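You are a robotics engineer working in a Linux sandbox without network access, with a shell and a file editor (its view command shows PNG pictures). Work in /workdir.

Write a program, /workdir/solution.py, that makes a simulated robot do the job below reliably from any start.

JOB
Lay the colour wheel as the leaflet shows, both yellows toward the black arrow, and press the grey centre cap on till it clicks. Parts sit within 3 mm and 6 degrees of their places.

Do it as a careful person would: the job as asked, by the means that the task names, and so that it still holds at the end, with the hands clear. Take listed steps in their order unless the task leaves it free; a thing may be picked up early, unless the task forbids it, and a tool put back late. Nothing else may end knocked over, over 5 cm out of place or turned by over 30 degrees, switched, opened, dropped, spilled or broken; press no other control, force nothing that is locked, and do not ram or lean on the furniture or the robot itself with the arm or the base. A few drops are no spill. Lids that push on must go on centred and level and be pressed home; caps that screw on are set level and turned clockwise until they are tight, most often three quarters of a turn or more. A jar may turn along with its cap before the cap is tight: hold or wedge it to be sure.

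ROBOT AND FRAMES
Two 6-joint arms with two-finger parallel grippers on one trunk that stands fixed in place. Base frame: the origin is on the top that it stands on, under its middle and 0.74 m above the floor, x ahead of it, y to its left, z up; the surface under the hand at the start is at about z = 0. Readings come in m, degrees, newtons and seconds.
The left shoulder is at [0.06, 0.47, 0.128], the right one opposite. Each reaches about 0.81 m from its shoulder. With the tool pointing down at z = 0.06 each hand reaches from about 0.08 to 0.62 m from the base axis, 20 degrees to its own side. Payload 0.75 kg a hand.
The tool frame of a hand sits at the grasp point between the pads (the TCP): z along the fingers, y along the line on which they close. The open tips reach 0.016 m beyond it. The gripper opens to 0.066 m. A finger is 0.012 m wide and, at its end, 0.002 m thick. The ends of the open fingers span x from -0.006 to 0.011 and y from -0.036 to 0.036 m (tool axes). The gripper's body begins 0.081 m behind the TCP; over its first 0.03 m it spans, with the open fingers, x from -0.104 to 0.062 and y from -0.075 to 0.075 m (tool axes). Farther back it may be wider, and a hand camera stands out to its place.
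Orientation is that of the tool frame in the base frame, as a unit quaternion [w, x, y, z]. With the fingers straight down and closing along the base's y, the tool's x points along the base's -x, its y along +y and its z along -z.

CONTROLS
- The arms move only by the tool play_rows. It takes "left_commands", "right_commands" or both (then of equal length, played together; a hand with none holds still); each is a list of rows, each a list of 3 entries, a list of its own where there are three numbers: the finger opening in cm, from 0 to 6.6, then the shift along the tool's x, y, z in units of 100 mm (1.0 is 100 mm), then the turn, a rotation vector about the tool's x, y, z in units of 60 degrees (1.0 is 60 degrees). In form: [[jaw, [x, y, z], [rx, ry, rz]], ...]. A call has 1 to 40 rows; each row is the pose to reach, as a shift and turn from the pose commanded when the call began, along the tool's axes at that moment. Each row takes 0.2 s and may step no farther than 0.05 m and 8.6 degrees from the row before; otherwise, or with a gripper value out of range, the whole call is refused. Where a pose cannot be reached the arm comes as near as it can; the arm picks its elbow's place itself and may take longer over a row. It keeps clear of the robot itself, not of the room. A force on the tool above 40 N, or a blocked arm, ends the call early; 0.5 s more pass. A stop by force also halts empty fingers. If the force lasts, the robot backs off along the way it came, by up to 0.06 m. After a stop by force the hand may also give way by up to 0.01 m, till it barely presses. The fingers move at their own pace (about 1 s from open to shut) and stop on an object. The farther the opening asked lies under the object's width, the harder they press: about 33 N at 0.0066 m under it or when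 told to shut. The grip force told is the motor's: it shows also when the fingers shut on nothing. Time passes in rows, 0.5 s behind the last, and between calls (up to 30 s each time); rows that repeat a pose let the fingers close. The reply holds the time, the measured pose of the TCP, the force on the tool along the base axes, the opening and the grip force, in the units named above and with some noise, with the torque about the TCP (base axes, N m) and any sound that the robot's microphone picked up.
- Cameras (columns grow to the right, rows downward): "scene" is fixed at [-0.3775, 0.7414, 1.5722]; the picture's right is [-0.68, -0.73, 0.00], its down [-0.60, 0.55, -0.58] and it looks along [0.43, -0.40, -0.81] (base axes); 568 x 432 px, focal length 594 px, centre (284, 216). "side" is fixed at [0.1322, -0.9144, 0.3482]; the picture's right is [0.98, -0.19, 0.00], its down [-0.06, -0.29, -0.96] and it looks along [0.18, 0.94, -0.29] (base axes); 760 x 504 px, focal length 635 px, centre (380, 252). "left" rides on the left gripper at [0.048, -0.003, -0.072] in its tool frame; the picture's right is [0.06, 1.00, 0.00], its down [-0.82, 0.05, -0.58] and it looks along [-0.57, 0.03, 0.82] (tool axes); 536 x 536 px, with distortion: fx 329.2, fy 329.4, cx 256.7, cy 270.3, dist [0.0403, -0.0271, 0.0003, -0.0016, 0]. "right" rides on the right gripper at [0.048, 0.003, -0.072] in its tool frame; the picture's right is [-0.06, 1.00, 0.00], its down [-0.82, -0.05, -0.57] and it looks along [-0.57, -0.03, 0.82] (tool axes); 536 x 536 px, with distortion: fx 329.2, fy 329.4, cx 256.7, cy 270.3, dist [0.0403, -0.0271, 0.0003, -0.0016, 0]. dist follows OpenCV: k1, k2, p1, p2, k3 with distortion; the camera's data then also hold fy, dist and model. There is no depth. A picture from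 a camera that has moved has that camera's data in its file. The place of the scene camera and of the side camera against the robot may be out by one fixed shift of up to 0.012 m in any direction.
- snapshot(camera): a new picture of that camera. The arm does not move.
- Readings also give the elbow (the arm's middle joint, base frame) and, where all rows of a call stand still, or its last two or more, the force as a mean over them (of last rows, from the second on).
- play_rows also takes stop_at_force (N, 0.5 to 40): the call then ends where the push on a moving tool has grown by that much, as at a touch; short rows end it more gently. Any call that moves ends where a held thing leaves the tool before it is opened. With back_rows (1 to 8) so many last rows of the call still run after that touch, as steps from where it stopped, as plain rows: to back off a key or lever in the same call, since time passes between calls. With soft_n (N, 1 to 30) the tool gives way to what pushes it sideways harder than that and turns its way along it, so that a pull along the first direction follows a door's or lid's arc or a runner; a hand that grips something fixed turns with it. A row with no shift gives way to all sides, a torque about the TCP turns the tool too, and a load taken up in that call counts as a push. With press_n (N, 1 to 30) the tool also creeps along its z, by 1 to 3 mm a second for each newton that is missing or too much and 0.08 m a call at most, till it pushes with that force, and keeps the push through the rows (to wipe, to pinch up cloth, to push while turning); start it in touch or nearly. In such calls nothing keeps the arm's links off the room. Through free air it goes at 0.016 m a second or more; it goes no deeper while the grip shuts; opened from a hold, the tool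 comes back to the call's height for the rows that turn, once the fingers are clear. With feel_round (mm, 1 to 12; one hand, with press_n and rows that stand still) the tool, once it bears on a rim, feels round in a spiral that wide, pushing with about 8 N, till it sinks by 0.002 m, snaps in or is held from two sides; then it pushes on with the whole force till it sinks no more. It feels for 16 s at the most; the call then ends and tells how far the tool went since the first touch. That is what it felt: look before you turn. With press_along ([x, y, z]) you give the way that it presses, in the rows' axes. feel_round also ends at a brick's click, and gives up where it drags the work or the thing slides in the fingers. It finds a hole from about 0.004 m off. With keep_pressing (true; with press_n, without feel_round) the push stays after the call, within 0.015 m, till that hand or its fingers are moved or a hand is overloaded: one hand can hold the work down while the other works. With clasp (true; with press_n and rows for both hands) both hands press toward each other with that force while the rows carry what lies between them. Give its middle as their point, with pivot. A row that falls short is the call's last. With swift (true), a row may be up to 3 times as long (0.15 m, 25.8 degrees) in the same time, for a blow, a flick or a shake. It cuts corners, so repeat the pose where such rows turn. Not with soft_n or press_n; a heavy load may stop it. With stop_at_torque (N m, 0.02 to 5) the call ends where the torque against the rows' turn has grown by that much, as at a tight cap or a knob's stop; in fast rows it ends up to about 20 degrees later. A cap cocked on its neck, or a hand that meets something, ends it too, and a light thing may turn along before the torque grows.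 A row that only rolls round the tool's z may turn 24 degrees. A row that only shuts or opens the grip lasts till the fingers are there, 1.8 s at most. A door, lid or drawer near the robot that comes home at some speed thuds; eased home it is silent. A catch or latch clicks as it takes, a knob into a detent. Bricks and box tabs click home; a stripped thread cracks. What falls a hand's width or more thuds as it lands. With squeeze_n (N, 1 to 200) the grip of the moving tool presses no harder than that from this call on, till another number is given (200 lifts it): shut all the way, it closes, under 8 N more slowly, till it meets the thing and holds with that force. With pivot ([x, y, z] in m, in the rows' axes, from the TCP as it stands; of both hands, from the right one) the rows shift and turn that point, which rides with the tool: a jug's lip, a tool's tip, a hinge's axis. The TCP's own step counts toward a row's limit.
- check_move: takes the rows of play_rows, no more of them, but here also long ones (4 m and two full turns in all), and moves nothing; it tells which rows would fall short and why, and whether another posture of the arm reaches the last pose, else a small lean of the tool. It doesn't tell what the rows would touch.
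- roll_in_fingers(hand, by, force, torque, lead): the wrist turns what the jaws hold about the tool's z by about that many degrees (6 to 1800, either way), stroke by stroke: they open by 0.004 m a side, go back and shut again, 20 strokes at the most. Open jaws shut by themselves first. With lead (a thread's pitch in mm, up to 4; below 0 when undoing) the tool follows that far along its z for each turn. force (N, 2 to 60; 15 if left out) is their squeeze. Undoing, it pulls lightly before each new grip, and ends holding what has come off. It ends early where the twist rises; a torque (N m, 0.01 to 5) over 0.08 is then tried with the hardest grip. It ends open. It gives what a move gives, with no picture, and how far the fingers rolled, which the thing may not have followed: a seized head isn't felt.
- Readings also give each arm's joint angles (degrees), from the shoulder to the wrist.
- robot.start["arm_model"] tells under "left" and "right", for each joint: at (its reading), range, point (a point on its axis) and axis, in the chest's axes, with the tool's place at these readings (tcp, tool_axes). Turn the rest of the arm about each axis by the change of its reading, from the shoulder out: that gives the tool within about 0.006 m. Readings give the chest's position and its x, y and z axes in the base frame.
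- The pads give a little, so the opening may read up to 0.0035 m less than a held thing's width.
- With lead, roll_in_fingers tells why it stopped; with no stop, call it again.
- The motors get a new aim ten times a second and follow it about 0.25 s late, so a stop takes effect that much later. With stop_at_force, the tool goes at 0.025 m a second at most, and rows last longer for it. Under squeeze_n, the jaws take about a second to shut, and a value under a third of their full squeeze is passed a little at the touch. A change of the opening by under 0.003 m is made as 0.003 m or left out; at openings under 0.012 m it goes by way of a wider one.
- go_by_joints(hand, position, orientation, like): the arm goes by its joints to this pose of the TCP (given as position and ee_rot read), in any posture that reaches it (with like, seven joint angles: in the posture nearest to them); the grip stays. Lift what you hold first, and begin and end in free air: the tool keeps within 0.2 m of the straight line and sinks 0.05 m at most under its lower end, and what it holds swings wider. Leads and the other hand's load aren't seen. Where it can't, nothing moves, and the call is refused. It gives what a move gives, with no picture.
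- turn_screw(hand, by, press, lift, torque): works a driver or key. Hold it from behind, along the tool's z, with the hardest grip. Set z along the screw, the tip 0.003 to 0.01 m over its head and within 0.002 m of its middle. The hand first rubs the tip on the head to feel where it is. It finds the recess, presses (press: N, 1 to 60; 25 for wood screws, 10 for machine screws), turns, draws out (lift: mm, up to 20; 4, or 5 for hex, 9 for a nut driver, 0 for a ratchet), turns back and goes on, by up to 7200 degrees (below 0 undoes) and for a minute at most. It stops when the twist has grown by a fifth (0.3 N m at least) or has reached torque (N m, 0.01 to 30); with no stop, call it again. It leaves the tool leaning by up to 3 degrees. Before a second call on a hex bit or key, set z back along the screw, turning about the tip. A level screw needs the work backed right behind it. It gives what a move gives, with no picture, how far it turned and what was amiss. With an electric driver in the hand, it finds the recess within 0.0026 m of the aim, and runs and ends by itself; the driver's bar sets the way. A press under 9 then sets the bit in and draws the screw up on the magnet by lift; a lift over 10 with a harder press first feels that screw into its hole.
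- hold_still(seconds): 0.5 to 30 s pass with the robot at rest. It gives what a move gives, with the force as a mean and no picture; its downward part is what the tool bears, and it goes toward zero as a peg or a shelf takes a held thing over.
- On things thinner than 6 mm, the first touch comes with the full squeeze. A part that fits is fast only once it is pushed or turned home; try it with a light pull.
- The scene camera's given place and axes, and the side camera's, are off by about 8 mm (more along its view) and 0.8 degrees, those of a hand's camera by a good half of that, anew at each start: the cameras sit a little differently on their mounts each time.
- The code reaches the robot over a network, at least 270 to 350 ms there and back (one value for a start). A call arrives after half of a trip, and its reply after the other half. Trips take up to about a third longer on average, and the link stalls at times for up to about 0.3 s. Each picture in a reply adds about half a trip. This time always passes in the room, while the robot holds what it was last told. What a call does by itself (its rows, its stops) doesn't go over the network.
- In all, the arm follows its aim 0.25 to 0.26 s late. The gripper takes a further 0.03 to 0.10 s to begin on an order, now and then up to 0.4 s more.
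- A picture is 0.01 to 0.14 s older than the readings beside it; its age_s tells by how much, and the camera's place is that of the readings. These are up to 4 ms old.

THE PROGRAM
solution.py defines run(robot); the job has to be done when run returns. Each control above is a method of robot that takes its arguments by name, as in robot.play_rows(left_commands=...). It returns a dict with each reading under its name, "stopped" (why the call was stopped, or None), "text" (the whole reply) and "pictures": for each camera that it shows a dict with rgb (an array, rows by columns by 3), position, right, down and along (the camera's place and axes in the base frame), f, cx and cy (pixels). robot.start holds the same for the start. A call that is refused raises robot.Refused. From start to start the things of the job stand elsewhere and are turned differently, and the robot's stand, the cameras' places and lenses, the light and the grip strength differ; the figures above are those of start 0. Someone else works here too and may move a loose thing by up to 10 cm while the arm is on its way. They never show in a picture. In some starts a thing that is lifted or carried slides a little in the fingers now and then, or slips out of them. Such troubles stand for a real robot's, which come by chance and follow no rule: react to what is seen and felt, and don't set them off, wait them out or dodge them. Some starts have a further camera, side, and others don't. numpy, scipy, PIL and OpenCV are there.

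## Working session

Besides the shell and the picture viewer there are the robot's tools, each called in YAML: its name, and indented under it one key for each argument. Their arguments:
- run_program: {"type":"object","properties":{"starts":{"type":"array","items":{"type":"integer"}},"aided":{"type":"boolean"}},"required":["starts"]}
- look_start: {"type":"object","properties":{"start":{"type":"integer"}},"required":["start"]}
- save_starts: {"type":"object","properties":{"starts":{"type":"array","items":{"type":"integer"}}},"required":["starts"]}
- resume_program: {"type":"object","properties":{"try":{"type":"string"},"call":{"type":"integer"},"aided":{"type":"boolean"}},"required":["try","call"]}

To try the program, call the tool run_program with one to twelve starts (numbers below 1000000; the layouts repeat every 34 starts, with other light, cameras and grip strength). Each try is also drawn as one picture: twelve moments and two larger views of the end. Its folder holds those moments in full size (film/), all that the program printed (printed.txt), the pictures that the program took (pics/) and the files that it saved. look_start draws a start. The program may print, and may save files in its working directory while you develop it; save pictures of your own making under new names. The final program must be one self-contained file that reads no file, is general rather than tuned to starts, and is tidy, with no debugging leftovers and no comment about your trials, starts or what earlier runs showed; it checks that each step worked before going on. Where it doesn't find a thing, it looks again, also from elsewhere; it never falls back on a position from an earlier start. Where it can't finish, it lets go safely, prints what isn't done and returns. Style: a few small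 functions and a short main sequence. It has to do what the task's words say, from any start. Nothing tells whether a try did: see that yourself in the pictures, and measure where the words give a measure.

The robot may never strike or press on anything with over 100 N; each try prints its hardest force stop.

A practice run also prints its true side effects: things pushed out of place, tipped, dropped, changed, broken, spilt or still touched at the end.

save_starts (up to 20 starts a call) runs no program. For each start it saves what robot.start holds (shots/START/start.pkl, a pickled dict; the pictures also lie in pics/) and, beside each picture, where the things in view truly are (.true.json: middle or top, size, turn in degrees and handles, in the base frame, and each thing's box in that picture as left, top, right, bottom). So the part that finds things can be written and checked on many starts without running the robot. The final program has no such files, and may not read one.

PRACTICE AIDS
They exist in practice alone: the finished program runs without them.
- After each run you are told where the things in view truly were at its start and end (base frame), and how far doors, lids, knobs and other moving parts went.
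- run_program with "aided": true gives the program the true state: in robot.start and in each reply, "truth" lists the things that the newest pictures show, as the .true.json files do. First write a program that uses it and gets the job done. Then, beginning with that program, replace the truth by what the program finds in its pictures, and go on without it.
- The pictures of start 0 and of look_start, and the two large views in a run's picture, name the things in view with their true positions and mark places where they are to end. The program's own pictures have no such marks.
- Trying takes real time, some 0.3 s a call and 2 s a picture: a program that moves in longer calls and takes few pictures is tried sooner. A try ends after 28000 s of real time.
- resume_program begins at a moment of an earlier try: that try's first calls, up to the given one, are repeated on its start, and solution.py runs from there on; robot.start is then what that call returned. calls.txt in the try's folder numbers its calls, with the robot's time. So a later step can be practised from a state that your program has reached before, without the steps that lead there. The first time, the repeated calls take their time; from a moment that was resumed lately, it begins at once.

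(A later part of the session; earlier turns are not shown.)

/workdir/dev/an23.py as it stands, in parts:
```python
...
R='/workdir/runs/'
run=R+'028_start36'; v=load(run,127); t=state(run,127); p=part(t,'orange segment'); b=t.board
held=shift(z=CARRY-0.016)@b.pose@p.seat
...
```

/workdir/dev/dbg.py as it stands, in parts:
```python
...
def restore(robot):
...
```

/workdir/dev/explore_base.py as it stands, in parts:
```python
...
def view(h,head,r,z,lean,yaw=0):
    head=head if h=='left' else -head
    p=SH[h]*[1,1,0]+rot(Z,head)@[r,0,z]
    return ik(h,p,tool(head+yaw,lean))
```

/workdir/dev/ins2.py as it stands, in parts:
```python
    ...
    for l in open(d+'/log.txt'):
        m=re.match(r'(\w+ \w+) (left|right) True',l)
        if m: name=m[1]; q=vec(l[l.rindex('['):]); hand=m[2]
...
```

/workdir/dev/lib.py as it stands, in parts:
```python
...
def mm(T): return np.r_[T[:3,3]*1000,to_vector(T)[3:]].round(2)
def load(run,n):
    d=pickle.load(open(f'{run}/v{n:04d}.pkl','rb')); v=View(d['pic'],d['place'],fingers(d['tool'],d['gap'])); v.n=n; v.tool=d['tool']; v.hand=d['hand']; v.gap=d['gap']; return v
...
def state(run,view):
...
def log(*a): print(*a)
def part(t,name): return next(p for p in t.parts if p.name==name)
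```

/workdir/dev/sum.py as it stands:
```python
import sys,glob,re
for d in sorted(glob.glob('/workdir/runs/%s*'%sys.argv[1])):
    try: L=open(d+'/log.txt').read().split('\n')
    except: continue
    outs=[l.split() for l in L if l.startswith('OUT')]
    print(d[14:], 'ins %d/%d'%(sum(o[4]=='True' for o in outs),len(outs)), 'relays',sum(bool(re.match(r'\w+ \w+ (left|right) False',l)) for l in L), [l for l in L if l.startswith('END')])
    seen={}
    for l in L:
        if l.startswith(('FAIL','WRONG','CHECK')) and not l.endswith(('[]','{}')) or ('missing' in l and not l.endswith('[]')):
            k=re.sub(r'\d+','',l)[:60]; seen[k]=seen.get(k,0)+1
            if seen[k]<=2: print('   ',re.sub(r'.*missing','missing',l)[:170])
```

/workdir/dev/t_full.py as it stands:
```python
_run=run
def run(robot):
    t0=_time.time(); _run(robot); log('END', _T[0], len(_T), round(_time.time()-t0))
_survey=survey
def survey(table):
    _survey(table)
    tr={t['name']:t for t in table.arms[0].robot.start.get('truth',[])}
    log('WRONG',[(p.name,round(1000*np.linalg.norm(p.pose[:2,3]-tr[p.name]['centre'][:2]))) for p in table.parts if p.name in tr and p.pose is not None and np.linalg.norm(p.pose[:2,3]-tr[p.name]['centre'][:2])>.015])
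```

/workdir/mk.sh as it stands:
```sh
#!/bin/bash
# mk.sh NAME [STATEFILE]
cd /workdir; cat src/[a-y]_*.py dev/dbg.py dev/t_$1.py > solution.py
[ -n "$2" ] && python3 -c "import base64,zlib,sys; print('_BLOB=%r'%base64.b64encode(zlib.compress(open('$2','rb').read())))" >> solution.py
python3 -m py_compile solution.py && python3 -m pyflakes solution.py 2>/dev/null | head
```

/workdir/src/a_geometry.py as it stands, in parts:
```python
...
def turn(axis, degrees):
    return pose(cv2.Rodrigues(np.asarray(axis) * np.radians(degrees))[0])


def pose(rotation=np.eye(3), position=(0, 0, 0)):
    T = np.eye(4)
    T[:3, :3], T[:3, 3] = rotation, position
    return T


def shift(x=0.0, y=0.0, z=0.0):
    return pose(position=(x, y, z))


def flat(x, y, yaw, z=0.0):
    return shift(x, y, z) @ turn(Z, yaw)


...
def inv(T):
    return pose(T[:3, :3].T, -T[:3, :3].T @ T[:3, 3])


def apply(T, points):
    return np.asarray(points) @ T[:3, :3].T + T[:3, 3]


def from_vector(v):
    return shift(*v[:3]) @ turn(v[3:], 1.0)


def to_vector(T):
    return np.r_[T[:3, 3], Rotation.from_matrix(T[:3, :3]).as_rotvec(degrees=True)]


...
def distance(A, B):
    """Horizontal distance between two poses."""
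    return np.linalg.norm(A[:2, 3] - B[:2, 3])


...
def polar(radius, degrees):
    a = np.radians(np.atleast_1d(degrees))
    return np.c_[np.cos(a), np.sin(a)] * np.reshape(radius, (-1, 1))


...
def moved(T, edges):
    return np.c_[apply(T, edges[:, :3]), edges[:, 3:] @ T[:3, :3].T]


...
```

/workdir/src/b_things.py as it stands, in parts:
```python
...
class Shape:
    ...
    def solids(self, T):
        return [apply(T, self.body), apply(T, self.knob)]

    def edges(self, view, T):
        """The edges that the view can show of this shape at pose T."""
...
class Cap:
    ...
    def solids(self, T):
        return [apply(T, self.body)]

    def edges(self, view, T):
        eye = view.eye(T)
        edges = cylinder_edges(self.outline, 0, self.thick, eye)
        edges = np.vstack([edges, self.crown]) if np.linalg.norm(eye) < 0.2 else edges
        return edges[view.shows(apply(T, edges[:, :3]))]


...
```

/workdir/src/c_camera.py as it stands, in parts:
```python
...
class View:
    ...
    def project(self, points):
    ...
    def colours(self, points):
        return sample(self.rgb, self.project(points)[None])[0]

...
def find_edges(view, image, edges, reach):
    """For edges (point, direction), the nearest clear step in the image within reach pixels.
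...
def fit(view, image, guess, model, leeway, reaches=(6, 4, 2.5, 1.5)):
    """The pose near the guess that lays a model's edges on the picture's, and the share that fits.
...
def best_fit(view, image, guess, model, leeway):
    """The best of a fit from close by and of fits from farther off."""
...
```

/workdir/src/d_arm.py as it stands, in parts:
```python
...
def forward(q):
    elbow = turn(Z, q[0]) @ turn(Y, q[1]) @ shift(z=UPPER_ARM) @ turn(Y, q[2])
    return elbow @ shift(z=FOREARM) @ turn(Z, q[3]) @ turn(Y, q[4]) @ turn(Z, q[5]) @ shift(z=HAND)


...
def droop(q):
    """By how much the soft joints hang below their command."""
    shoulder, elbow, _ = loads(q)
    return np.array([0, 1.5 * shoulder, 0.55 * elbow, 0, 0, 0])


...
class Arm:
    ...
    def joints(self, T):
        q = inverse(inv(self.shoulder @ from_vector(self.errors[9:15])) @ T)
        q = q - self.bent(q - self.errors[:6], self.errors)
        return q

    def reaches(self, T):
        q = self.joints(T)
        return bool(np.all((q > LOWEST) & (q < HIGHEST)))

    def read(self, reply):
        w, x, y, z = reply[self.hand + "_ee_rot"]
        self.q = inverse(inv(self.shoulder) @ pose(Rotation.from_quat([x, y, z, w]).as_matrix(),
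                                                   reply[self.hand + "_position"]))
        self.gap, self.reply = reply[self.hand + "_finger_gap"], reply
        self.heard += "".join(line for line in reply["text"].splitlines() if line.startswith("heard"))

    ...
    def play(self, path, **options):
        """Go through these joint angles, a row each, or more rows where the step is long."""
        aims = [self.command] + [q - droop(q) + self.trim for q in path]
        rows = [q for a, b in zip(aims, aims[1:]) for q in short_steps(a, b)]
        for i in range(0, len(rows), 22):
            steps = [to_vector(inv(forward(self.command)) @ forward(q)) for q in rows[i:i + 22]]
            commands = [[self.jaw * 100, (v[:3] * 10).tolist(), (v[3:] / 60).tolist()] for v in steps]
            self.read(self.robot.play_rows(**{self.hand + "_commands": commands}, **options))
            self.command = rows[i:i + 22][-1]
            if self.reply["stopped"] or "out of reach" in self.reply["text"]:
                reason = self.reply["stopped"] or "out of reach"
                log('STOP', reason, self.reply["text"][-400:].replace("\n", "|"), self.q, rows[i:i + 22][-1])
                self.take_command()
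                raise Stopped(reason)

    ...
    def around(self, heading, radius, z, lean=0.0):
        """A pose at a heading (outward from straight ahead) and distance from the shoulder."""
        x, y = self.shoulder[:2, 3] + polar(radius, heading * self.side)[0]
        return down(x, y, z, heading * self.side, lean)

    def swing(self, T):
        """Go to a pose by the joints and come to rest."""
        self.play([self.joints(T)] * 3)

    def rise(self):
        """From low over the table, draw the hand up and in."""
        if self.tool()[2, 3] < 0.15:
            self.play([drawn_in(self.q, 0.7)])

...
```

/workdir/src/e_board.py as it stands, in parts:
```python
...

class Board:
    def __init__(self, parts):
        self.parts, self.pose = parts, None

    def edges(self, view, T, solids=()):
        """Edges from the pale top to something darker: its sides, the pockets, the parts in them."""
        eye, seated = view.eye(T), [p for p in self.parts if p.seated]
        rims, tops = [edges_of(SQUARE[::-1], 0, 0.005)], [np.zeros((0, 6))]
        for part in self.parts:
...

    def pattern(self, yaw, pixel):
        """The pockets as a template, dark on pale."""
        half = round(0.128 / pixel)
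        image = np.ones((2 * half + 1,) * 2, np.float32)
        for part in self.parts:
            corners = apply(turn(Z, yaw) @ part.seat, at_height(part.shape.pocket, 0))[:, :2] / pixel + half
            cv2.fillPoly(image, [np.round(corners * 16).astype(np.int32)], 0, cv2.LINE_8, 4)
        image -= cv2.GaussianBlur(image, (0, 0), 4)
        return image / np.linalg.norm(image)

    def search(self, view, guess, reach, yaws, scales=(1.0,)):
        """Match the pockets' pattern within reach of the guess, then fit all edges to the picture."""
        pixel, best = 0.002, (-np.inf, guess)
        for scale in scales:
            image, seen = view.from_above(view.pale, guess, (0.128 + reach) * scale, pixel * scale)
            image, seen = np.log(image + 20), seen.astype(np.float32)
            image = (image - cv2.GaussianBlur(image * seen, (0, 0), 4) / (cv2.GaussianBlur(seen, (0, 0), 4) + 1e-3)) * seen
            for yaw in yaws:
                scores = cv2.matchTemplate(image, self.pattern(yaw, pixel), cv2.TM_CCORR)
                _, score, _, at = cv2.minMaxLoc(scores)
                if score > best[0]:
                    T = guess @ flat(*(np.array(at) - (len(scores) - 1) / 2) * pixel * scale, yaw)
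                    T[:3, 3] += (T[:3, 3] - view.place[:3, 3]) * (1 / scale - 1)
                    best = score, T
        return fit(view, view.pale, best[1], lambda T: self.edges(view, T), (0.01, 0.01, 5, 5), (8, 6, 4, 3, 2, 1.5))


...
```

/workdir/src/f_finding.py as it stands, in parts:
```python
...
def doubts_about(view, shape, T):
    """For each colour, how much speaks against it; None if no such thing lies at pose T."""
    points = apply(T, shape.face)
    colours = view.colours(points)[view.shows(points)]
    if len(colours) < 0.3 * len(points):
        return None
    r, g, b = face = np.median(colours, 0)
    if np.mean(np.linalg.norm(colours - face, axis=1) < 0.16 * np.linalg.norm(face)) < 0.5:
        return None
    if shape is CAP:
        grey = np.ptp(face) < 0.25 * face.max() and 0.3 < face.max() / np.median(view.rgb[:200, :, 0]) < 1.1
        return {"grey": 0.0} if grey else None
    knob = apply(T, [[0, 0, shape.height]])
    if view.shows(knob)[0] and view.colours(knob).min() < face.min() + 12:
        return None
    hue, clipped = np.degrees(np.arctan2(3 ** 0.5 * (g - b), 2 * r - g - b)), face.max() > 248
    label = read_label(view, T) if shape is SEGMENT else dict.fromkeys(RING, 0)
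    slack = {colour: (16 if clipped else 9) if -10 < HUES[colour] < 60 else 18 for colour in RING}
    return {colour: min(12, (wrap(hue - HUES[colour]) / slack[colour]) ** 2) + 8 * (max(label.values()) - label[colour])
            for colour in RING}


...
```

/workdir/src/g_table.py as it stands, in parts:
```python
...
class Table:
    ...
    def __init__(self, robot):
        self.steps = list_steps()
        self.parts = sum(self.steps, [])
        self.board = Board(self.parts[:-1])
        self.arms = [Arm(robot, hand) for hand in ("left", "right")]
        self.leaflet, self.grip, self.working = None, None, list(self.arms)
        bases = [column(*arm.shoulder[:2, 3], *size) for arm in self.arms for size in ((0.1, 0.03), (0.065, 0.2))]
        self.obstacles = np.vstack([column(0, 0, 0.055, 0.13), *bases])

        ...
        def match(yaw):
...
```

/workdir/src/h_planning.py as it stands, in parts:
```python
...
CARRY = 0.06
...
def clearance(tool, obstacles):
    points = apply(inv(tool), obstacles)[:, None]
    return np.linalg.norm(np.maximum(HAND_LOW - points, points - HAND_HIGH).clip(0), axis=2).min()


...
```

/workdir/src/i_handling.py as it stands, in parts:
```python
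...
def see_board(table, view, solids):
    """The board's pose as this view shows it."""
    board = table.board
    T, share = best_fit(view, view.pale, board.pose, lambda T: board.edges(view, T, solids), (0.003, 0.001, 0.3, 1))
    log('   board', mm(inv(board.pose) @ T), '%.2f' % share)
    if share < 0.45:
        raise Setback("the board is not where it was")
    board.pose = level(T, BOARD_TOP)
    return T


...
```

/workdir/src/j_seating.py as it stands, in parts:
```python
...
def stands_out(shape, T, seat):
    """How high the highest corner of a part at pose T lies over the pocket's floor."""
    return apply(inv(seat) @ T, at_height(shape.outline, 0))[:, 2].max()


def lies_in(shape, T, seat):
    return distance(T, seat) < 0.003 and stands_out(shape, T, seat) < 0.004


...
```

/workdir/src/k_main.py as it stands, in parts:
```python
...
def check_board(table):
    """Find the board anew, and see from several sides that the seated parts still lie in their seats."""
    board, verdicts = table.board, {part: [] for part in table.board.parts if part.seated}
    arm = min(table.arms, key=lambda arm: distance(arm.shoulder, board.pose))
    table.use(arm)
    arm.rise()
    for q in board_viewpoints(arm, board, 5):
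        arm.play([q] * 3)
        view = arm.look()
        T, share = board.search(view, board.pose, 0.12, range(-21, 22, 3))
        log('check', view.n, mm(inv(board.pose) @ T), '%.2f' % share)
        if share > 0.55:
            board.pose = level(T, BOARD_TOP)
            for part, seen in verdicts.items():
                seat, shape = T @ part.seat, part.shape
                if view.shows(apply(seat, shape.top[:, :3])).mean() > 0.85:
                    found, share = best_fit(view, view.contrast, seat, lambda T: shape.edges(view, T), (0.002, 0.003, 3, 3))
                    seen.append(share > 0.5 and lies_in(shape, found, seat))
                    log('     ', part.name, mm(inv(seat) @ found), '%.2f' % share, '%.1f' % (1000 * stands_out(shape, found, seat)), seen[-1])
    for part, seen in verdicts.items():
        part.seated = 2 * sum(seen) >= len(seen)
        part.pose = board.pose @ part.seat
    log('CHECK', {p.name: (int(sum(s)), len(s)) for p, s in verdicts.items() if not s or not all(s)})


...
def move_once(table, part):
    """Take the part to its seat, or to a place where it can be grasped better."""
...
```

View /workdir/v/a.jpg

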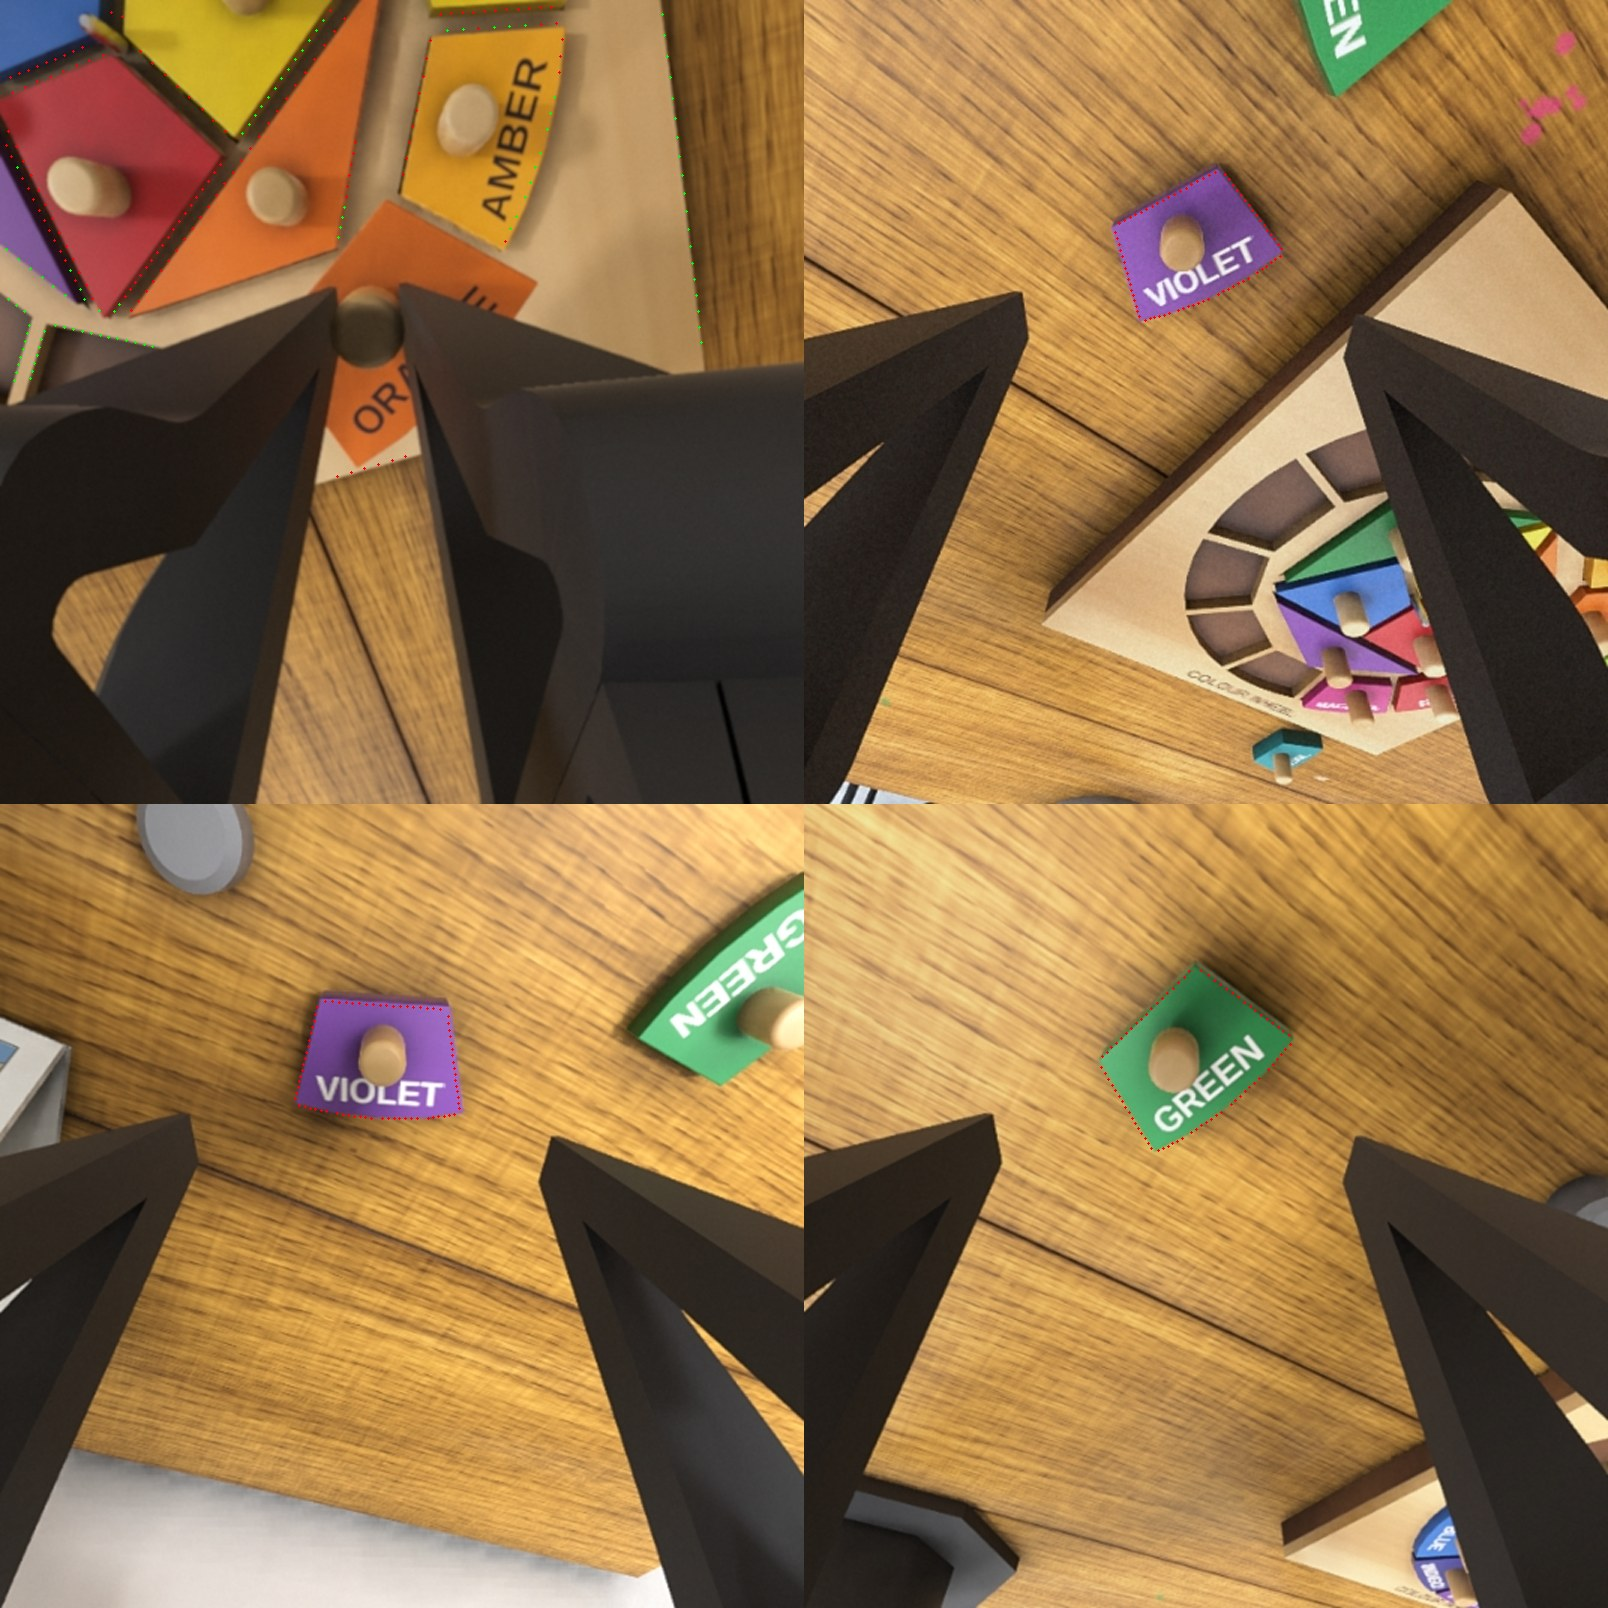

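```bash
cd /workdir && cat > dev/an24.py <<'E'
exec(open('/workdir/dev/lib.py').read())
import re
R='/workdir/runs/'
for run,n,name in (('028_start37',180,'violet segment'),('028_start38',147,'violet segment'),('028_start38',195,'green segment')):
    v=load(R+run,n); t=state(R+run,n); p=part(t,name)
    print(np.median(v.colours(apply(p.pose,p.shape.face)),0), v.colours(apply(p.pose,[[0,0,.027]])))
rows={}
for d in sorted(glob.glob(R+'028*')):
    for l in open(d+'/log.txt'):
        if l.startswith('      ') and ('True' in l or 'False' in l):
            w=l.split(); x=[float(a) for a in re.findall(r'-?\d+\.\d*',l)]; rows.setdefault(w[1],[]).append(x)
for k,a in rows.items():
    a=np.array(a); print(k,len(a),'share<.5',(a[:,6]<=.5).sum(),'high',(a[:,7]>=4).sum(),'far',(np.hypot(a[:,0],a[:,1])>3).sum(),'\n mean',a.mean(0),'\n sd',a.std(0),'\n 95%',np.percentile(abs(a),95,0))
rows={}
for d in sorted(glob.glob(R+'028*')):
    for l in open(d+'/log.txt'):
        if l.startswith('RESULT'):
            w=l.split(); x=[float(a) for a in re.findall(r'-?\d+\.\d*',l)]; rows.setdefault(w[3],[]).append(x)
for k,a in rows.items():
    a=np.array(a); print('RESULT',k,len(a),'\n mean',a.mean(0),'\n max',abs(a).max(0),'min share',a[:,6].min())
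E
python3 dev/an24.py
```

```text
[128.02  83.22 157.23] [[187.03 147.83  97.97]]
[127.41  80.09 161.68] [[184.33 146.9   95.82]]
[ 69.27 144.87  89.57] [[183.29 150.99 104.76]]
kite 440 share<.5 3 high 0 far 2 
 mean [-0.16 -0.14  0.71  0.15 -0.02  0.04  0.8   1.28] 
 sd [0.91 0.57 1.46 0.83 1.02 0.39 0.1  1.33] 
 95% [2.1  1.34 2.76 1.65 2.35 0.88 1.   2.9 ]
triangle 409 share<.5 1 high 40 far 5 
 mean [ 0.2  -0.11  0.79 -0.41  0.04 -0.03  0.83  1.47] 
 sd [0.77 0.83 1.57 1.28 0.81 0.32 0.14 1.71] 
 95% [1.43 2.   3.67 3.   1.77 0.54 1.   4.7 ]
segment 388 share<.5 11 high 0 far 0 
 mean [-0.04  0.04  0.51  0.31  0.12  0.1   0.75  0.89] 
 sd [0.55 0.51 0.94 0.63 0.55 0.56 0.11 0.83] 
 95% [1.16 1.06 1.93 1.24 1.11 1.14 0.97 2.1 ]
RESULT kite 12 
 mean [-0.26  0.13  1.21  0.44 -0.13  0.14  0.84  1.51] 
 max [1.07 0.91 2.75 0.94 1.11 0.74 1.   3.3 ] min share 0.62
RESULT triangle 13 
 mean [ 0.3  -0.03  1.23 -0.71 -0.06  0.06  0.95  1.75] 
 max [1.45 0.5  2.66 1.49 0.87 0.47 1.   3.5 ] min share 0.81
RESULT segment 38 
 mean [ 0.03 -0.13  1.1  -0.63 -0.    0.02  0.88  1.35] 
 max [1.1  0.75 2.41 1.66 1.92 0.97 1.   3.2 ] min share 0.71
RESULT cap 3 
 mean [-0.16 -0.11  0.57 -0.09  0.03  0.45  0.72  0.63] 
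 max [0.34 0.3  0.65 0.42 0.28 0.9  0.74 0.7 ] min share 0.67
```

```bash
cd /workdir && python3 - <<'E'
def sub(f,a,b,n=1):
    s=open(f).read(); assert s.count(a)>=1,(f,a); open(f,'w').write(s.replace(a,b) if n==0 else s.replace(a,b,n))
sub('src/f_finding.py','view.colours(knob).min() < face.min() + 12','np.linalg.norm(view.colours(knob) - face) < 25')
sub('src/k_main.py','part.seated = 2 * sum(seen) >= len(seen)','part.seated = 3 * sum(seen) >= len(seen)')
sub('src/j_seating.py','stands_out(shape, T, seat) < 0.004\n','stands_out(shape, T, seat) < 0.0045\n')
E
cat > dev/an25.py <<'E'
exec(open('/workdir/dev/lib.py').read())
import re
R='/workdir/runs/'; rng=np.random.default_rng(0); out=[]; lows=[]
def vec(l): return np.array([float(x) for x in re.findall(r'-?\d+\.\d*',l[l.index('['):l.index(']')])])
for d in sorted(glob.glob(R+'028*')):
    L=open(d+'/log.txt').read().split('\n')
    for i,l in enumerate(L):
        m=re.match(r'(\w+ \w+) (left|right) True',l)
        if m: name=m[1]
        if l.startswith('   held') and L[i+1].startswith('   board') and L[i+2].startswith('   part in'):
            n=int(l.split()[1]); s0=float(L[i+1].split()[-1])
            if s0>.62 and rng.random()>.15: continue
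            v=load(d,n); t=state(d,n); p=part(t,name); b=t.board; x=vec(L[i+2]); x[:3]/=1e3
            sol=p.shape.solids(b.pose@p.seat@from_vector(x)); mod=lambda T:b.edges(v,T,sol); lee=(0.003,0.001,0.3,1)
            T,s=best_fit(v,v.pale,b.pose,mod,lee)
            def loose(T,r,tol):
                e=moved(T,mod(T))
                if len(e)<12: return 0
                st,nr,fo=find_edges(v,v.pale,e,r); return (fo&(np.linalg.norm(st-v.project(e[:,:3]),axis=1)<tol)).mean()
            bad=[]
            for k in range(3):
                G=b.pose@flat(*polar(rng.uniform(.015,.1),rng.uniform(0,360))[0],0); Tb,sb=best_fit(v,v.pale,G,mod,lee)
                if distance(Tb,T)>.004: bad.append((sb,loose(Tb,3,2)))
            out.append((s,loose(T,3,2),*np.max(bad+[(0,0)],0),len(mod(T)))); 
            if s<.5: lows.append((d[-2:],n,name,round(s,2)))
a=np.array(out); print(len(a)); print(np.percentile(a,[0,2,10,50,90,98,100],0)); print(lows)
E
python3 dev/an25.py
```

```text
45
[[  0.56   0.65   0.06   0.08 116.  ]
 [  0.57   0.66   0.06   0.09 127.44]
 [  0.59   0.73   0.07   0.11 166.2 ]
 [  0.73   0.89   0.11   0.16 239.  ]
 [  0.84   0.99   0.2    0.25 380.2 ]
 [  0.87   1.     0.27   0.3  449.8 ]
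 [  0.91   1.     0.29   0.31 463.  ]]
[]
```

```bash
cd /workdir && cat > dev/an26.py <<'E'
exec(open('/workdir/dev/lib.py').read())
run='/workdir/runs/028_start36'; L=open(run+'/log.txt').read().split('\n')
for l in L:
  if l.startswith('FAIL'):
    n=int(l.split(')')[1].split()[0])-1
    v=load(run,n); t=state(run,n); p=part(t,'orange segment'); b=t.board
    sol=p.shape.solids(shift(z=CARRY-0.016)@b.pose@p.seat); mod=lambda T:b.edges(v,T,sol)
    T,sh=best_fit(v,v.pale,b.pose,mod,(0.003,0.001,0.3,1)); e=moved(T,mod(T)); o=[]
    for im in (v.pale,v.contrast):
      for r,tol in ((1.5,.8),(1.5,1.5),(3,2)):
        st,nr,fo=find_edges(v,im,e,r); o.append((fo&(np.linalg.norm(st-v.project(e[:,:3]),axis=1)<tol)).mean())
    T2,sh2=best_fit(v,v.contrast,b.pose,mod,(0.003,0.001,0.3,1))
    print(n,round(sh,2),np.array(o),mm(inv(b.pose)@T),mm(inv(b.pose)@T2),round(sh2,2))
E
python3 dev/an26.py
```

```text
127 0.4 [0.41 0.52 0.55 0.53 0.72 0.76] [ 0.53 -0.27 -0.01  0.18  0.13  0.28] [ 0.84 -0.01 -0.22  0.23 -0.08  0.02] 0.76
140 0.38 [0.38 0.43 0.45 0.68 0.85 0.85] [ 0.57  0.22 -0.    0.04 -0.14 -0.01] [ 0.57 -0.06  0.04  0.23 -0.12 -0.  ] 0.77
153 0.38 [0.38 0.45 0.51 0.55 0.78 0.82] [ 0.47 -0.15 -0.03  0.06 -0.04  0.13] [ 0.64 -0.22  0.04  0.23 -0.04 -0.01] 0.67
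166 0.4 [0.4  0.46 0.5  0.47 0.67 0.71] [ 0.44 -0.61  0.27  0.24  0.08  0.26] [ 0.83 -0.38  0.17  0.25 -0.11  0.01] 0.73
179 0.42 [0.41 0.47 0.53 0.64 0.8  0.83] [ 0.5  -0.22  0.05  0.08 -0.03  0.13] [ 0.68 -0.28  0.04  0.23 -0.1   0.  ] 0.75
192 0.39 [0.38 0.46 0.54 0.58 0.75 0.8 ] [ 0.39 -0.49  0.01  0.16  0.04  0.22] [ 0.67 -0.33 -0.02  0.24 -0.08 -0.01] 0.77
205 0.39 [0.39 0.5  0.53 0.5  0.71 0.72] [ 0.27 -0.43  0.27  0.21  0.08  0.26] [ 0.61 -0.19  0.23  0.25 -0.06 -0.01] 0.78
218 0.37 [0.38 0.47 0.54 0.58 0.73 0.8 ] [ 0.4  -0.26  0.15  0.13 -0.    0.17] [ 0.66 -0.23  0.15  0.24 -0.09 -0.01] 0.76
231 0.41 [0.42 0.49 0.51 0.49 0.68 0.72] [ 0.36 -0.3   0.11  0.25  0.07  0.27] [ 0.71  0.01  0.05  0.26 -0.1  -0.  ] 0.77
244 0.41 [0.41 0.46 0.52 0.64 0.78 0.89] [ 0.66  0.13 -0.18  0.1  -0.17 -0.05] [ 0.63  0.01 -0.04  0.16 -0.1  -0.03] 0.69
257 0.39 [0.39 0.44 0.49 0.63 0.8  0.85] [ 0.75  0.12  0.11  0.11 -0.14 -0.03] [ 0.74 -0.12  0.23  0.27 -0.08 -0.01] 0.71
270 0.42 [0.42 0.47 0.49 0.52 0.7  0.73] [ 0.54 -0.41 -0.03  0.2   0.07  0.23] [ 0.87 -0.24 -0.1   0.26 -0.08 -0.  ] 0.77
```

```bash
cd /workdir && python3 - <<'E'
def sub(f,a,b,n=1):
    s=open(f).read(); assert s.count(a)>=1,(f,a); open(f,'w').write(s.replace(a,b) if n==0 else s.replace(a,b,n))
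sub('src/e_board.py','''    def pattern(self''','''    def refine(self, view, T, share, solids=()):
        """Between seated parts the top lies in shadow; there a poor fit is bettered by the colours."""
        if share > 0.65 or not any(part.seated for part in self.parts):
            return T, share
        return fit(view, view.contrast, T, lambda T: self.edges(view, T, solids), BOARD_LEEWAY, (2.5, 1.5))

    def follow(self, view, solids):
        """The board's pose, if it has moved little, and the share of its edges that fit."""
        T, share = best_fit(view, view.pale, self.pose, lambda T: self.edges(view, T, solids), BOARD_LEEWAY)
        return self.refine(view, T, share, solids)

    def pattern(self''')
sub('src/e_board.py','''        return fit(view, view.pale, best[1], lambda T: self.edges(view, T), (0.01, 0.01, 5, 5), (8, 6, 4, 3, 2, 1.5))''','''        T, share = fit(view, view.pale, best[1], lambda T: self.edges(view, T), (0.01, 0.01, 5, 5), (8, 6, 4, 3, 2, 1.5))
        return self.refine(view, T, share)''')
sub('src/e_board.py','class Board:','BOARD_LEEWAY = (0.003, 0.001, 0.3, 1)\n\n\nclass Board:')
sub('src/i_handling.py','best_fit(view, view.pale, board.pose, lambda T: board.edges(view, T, solids), (0.003, 0.001, 0.3, 1))','board.follow(view, solids)')
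s=open('dev/an25.py').read()
s=s.replace("T,s=best_fit(v,v.pale,b.pose,mod,lee)","T0,s0=best_fit(v,v.pale,b.pose,mod,lee); T,s=b.follow(v,sol); P=b.pose")
s=s.replace("G=b.pose@flat","b.pose=P@flat").replace("Tb,sb=best_fit(v,v.pale,G,mod,lee)","Tb,sb=b.follow(v,sol)").replace("len(mod(T))))","1000*distance(T@p.seat,T0@p.seat)))").replace(">.15",">.3")
open('dev/an25.py','w').write(s)
E
python3 dev/an25.py; cat > dev/t_one.py <<'E'
def run(robot):
    table=restore(robot); part=next(p for p in table.parts if not p.seated)
    try: move_once(table,part)
    except Exception as e: log('FAIL',repr(e))
E
./mk.sh one runs/028_start37/state0419.pkl
```

```text
70
[[0.47 0.66 0.05 0.07 0.  ]
 [0.5  0.69 0.07 0.08 0.  ]
 [0.59 0.76 0.13 0.11 0.  ]
 [0.75 0.91 0.17 0.16 0.  ]
 [0.86 0.99 0.22 0.24 0.11]
 [0.93 1.   0.29 0.28 0.16]
 [0.94 1.   0.38 0.34 0.17]]
[('34', 207, 'blue segment', np.float64(0.47)), ('38', 192, 'teal segment', np.float64(0.48))]
```

resume_program:
  try: "028_start37"
  call: 419
  aided: true

```text
start 37: the program ran to its end; ended at 955 s after 7 calls; force stops 0; side effects: none; picture: runs/031_start37/film.png
truly, at the start (base frame, m): colour wheel board middle [0.414, 0.093, 0.019], turned -88.0 degrees; yellow kite middle [0.322, 0.406, 0.014], turned -102.0 degrees; red kite middle [0.421, 0.38, 0.014], turned 2.0 degrees; blue kite middle [0.178, 0.319, 0.014], turned 8.0 degrees; orange triangle middle [0.398, -0.422, 0.014], turned 170.0 degrees; violet triangle middle [0.592, -0.29, 0.014], turned 118.0 degrees; green triangle middle [0.416, -0.306, 0.014], turned -62.0 degrees; yellow segment middle [0.123, 0.097, 0.014], turned 168.0 degrees; amber segment middle [0.515, 0.433, 0.014], turned -62.0 degrees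; orange segment middle [0.065, -0.146, 0.014], turned -155.0 degrees; scarlet segment middle [0.213, 0.543, 0.014], turned -162.0 degrees; red segment middle [0.19, 0.218, 0.014], turned 125.0 degrees; magenta segment middle [0.31, -0.194, 0.014], turned 90.0 degrees; violet segment middle [0.47, 0.29, 0.014], turned 158.0 degrees; indigo segment middle [0.194, -0.275, 0.014], turned -157.0 degrees; blue segment middle [0.312, 0.516, 0.014], turned -113.0 degrees
truly, at the end (base frame, m): colour wheel board middle [0.413, 0.094, 0.019], turned -88.0 degrees; yellow kite middle [0.451, 0.096, 0.03], turned -88.0 degrees; red kite middle [0.395, 0.062, 0.03], turned 151.0 degrees; blue kite middle [0.393, 0.126, 0.03], turned 32.0 degrees; orange triangle middle [0.443, 0.046, 0.03], turned -148.0 degrees; violet triangle middle [0.356, 0.092, 0.03], turned 92.0 degrees; green triangle middle [0.442, 0.145, 0.03], turned -28.0 degrees; yellow segment middle [0.51, 0.098, 0.03], turned -88.0 degrees; amber segment middle [0.499, 0.049, 0.03], turned -118.0 degrees; orange segment middle [0.465, 0.012, 0.03], turned -148.0 degrees; scarlet segment middle [0.213, 0.543, 0.014], turned -162.0 degrees; red segment middle [0.19, 0.218, 0.014], turned 125.0 degrees; magenta segment middle [0.31, -0.194, 0.014], turned 90.0 degrees; violet segment middle [0.47, 0.29, 0.014], turned 158.0 degrees; indigo segment middle [0.194, -0.275, 0.014], turned -157.0 degrees; blue segment middle [0.312, 0.516, 0.014], turned -113.0 degrees
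```

```bash
cd /workdir && cat runs/031_start37/log.txt | cut -c1-700; tail -3 runs/031_start37/calls.txt
```

```text
scarlet segment left True [-105.62 -137.65   -7.39] [ -50.   57.   43.   -8.   72. -157.]
  seen 118 [-0.46  1.55  1.57 -0.13 -0.03  0.13] abs [206.9  555.24   1.11]
STOP out of reach  0.958, 0.014]|right_ft_force: [2.6, -2.6, 0.1]|right_ft_torque: [-0.09, -0.15, 0.01]|right_finger_gap: 0.0655|right_grasp_force: 0.0|right_joint angles: [-32.5, -7.2, 0.0, 86.2, -3.1, 115.1, -3.6]|right_elbow: [0.078, -0.4819, 0.4329]|left joints allow a turn about the tool's z of: [250.0, -90.0]|chest position: [0.0001, -0.0, 0.128]|chest axes: [[1.0, 0.0, 0.0], [0.0, 1.0, 0.0], [0.0, 0.0, 1.0]] [ 40.76 -18.45 138.55 -14.    60.28 -78.18] [ 40.83 -15.9  138.34 -13.64  57.62 -77.9 ]
FAIL Stopped('out of reach')
424 952.1 s snapshot
425 953.9 s play_rows
426 955.0 s go_by_joints
```

```bash
cd /workdir && python3 - <<'E'
def sub(f,a,b,n=1):
    s=open(f).read(); assert s.count(a)>=1,(f,a); open(f,'w').write(s.replace(a,b) if n==0 else s.replace(a,b,n))
sub('src/e_board.py','''        return fit(view, view.contrast, T, lambda T: self.edges(view, T, solids), BOARD_LEEWAY, (2.5, 1.5))''','''        found = fit(view, view.contrast, T, lambda T: self.edges(view, T, solids), BOARD_LEEWAY, (2.5, 1.5))
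        return found if found[1] > share else (T, share)''')
sub('src/d_arm.py','''self.reply["text"][-400:].replace("\\n", "|"), self.q''','''[l for l in self.reply["text"].split("\\n") if not l.startswith(("left", "right", "chest", "time")) or "reach" in l], self.q''')
E
cat > dev/t_one.py <<'E'
def run(robot):
    table=restore(robot); part=next(p for p in table.parts if not p.seated)
    try: move_once(table,part)
    except Exception as e: log('FAIL',repr(e))
    # map which low poses near the base are refused
    arm=table.arms[0]; arm.rise(); arm.swing(arm.around(25,.25,.12))
    for r in (.14,.16,.18,.2,.22):
      for lean in (0,16,-16):
        out=[]
        for yaw in range(0,360,45):
            T=arm.around(25,r,.025)@turn(Z,-yaw)@turn(Y,lean); q=arm.joints(T)
            if not arm.reaches(T): out.append('J'); continue
            v=to_vector(inv(forward(arm.command))@forward(q-droop(q)))
            t=robot.check_move(left_commands=[[3,(v[:3]*10).tolist(),(v[3:]/60).tolist()]])['text']
            out.append('%d%s'%(1000*clearance(T,table.obstacles),'X' if 'short' in t and 'no row' not in t.lower() else 'ok'))
            if r==.14 and lean==0 and yaw in(0,90): log(t[:400])
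        log(r,lean,out)
E
./mk.sh one runs/028_start37/state0419.pkl
```

```text
(no output)
```

resume_program:
  try: "028_start37"
  call: 419
  aided: true

```text
start 37: the program ran to its end; ended at 1003 s after 114 calls; force stops 0; side effects: none; picture: runs/032_start37/film.png
truly, at the start (base frame, m): colour wheel board middle [0.414, 0.093, 0.019], turned -88.0 degrees; yellow kite middle [0.322, 0.406, 0.014], turned -102.0 degrees; red kite middle [0.421, 0.38, 0.014], turned 2.0 degrees; blue kite middle [0.178, 0.319, 0.014], turned 8.0 degrees; orange triangle middle [0.398, -0.422, 0.014], turned 170.0 degrees; violet triangle middle [0.592, -0.29, 0.014], turned 118.0 degrees; green triangle middle [0.416, -0.306, 0.014], turned -62.0 degrees; yellow segment middle [0.123, 0.097, 0.014], turned 168.0 degrees; amber segment middle [0.515, 0.433, 0.014], turned -62.0 degrees; orange segment middle [0.065, -0.146, 0.014], turned -155.0 degrees; scarlet segment middle [0.213, 0.543, 0.014], turned -162.0 degrees; red segment middle [0.19, 0.218, 0.014], turned 125.0 degrees; magenta segment middle [0.31, -0.194, 0.014], turned 90.0 degrees; violet segment middle [0.47, 0.29, 0.014], turned 158.0 degrees; indigo segment middle [0.194, -0.275, 0.014], turned -157.0 degrees; blue segment middle [0.312, 0.516, 0.014], turned -113.0 degrees
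truly, at the end (base frame, m): colour wheel board middle [0.413, 0.094, 0.019], turned -88.0 degrees; yellow kite middle [0.451, 0.096, 0.03], turned -88.0 degrees; red kite middle [0.395, 0.062, 0.03], turned 151.0 degrees; blue kite middle [0.393, 0.126, 0.03], turned 32.0 degrees; orange triangle middle [0.443, 0.046, 0.03], turned -148.0 degrees; violet triangle middle [0.356, 0.092, 0.03], turned 92.0 degrees; green triangle middle [0.442, 0.145, 0.03], turned -28.0 degrees; yellow segment middle [0.51, 0.098, 0.03], turned -88.0 degrees; amber segment middle [0.499, 0.049, 0.03], turned -118.0 degrees; orange segment middle [0.465, 0.012, 0.03], turned -148.0 degrees; scarlet segment middle [0.213, 0.543, 0.014], turned -162.0 degrees; red segment middle [0.19, 0.218, 0.014], turned 125.0 degrees; magenta segment middle [0.31, -0.194, 0.014], turned 90.0 degrees; violet segment middle [0.47, 0.29, 0.014], turned 158.0 degrees; indigo segment middle [0.194, -0.275, 0.014], turned -157.0 degrees; blue segment middle [0.312, 0.516, 0.014], turned -113.0 degrees
```

```bash
cd /workdir && cat runs/032_start37/log.txt | cut -c1-600
```

```text
scarlet segment left True [-105.62 -137.65   -7.39] [ -50.   57.   43.   -8.   72. -157.]
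  seen 118 [-0.63  1.59  1.76 -0.2  -0.01  0.04] abs [207.07 555.25   1.3 ]
STOP out of reach ["left hand out of reach, approached as far as the arm can: row 1 (row 1: the arm would meet the robot's body; short by 0.007 m and 0.0 degrees)"] [ 40.39 -18.06 138.55 -13.92  60.2  -78.64] [ 40.72 -15.92 138.31 -13.57  57.63 -77.96]
FAIL Stopped('out of reach')
every row is in reach
left hand would fall short: row 1 (row 1: the arm would meet the robot's body; short by 0.019 m and 12.0 degrees; no clear posture reaches the last pose from here; it does with the tool turned by [-14.0, 27.0, -2.0] degrees about the base axes)
0.14 0 ['0ok', '0X', '0X', '0X', 'J', '0X', '0X', '0X']
0.14 16 ['22ok', '0X', '0X', '0X', 'J', '0X', '0X', '0X']
0.14 -16 ['0X', '0X', '0X', '0X', 'J', '0X', '0X', '0X']
0.16 0 ['20ok', '0X', '15ok', '0ok', 'J', '0X', '15ok', '0ok']
0.16 16 ['42ok', '11ok', '15ok', '0X', 'J', '0X', '15X', '8ok']
0.16 -16 ['0X', '0X', '15X', '0ok', 'J', '0ok', '15ok', '0X']
0.18 0 ['40ok', '10ok', '35ok', '0ok', 'J', '0ok', '35ok', '10ok']
0.18 16 ['61ok', '28ok', '27ok', '0ok', 'J', '0ok', '29ok', '27ok']
0.18 -16 ['0X', '0ok', '29ok', '8ok', 'J', '10ok', '27ok', '0ok']
0.2 0 ['60ok', '29ok', '43ok', '12ok', 'J', '13ok', '43ok', '29ok']
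0.2 16 ['81ok', '47ok', '40ok', '1ok', 'J', '1ok', '40ok', '46ok']
0.2 -16 ['12ok', '5ok', '40ok', '26ok', 'J', '28ok', '40ok', '7ok']
0.22 0 ['80ok', '49ok', '57ok', '32ok', 'J', '30ok', '57ok', '49ok']
0.22 16 ['101ok', '66ok', '55ok', '16ok', 'J', '15ok', '55ok', '66ok']
0.22 -16 ['31ok', '22ok', '55ok', '46ok', 'J', '47ok', '55ok', '22ok']
```

```bash
cd /workdir && sed -i 's/(0.065, 0.2)/(0.075, 0.2)/' src/g_table.py && sed -i 's/>.015\])/>.035])/' dev/t_full.py && sed -i "s/l.startswith(('FAIL','WRONG','CHECK')) and not l.endswith(('\[\]','{}'))/l.startswith(('FAIL','WRONG','STOP','UNSEAT')) and not l.endswith(('[]','{}'))/" dev/sum.py && python3 - <<'E'
def sub(f,a,b,n=1):
    s=open(f).read(); assert s.count(a)>=1,(f,a); open(f,'w').write(s.replace(a,b) if n==0 else s.replace(a,b,n))
sub('/workdir/src/k_main.py',"    log('CHECK',","    log('UNSEAT', [p.name for p in verdicts if not p.seated])\n    log('CHECK',")
E
./mk.sh full
```

```text
(no output)
```

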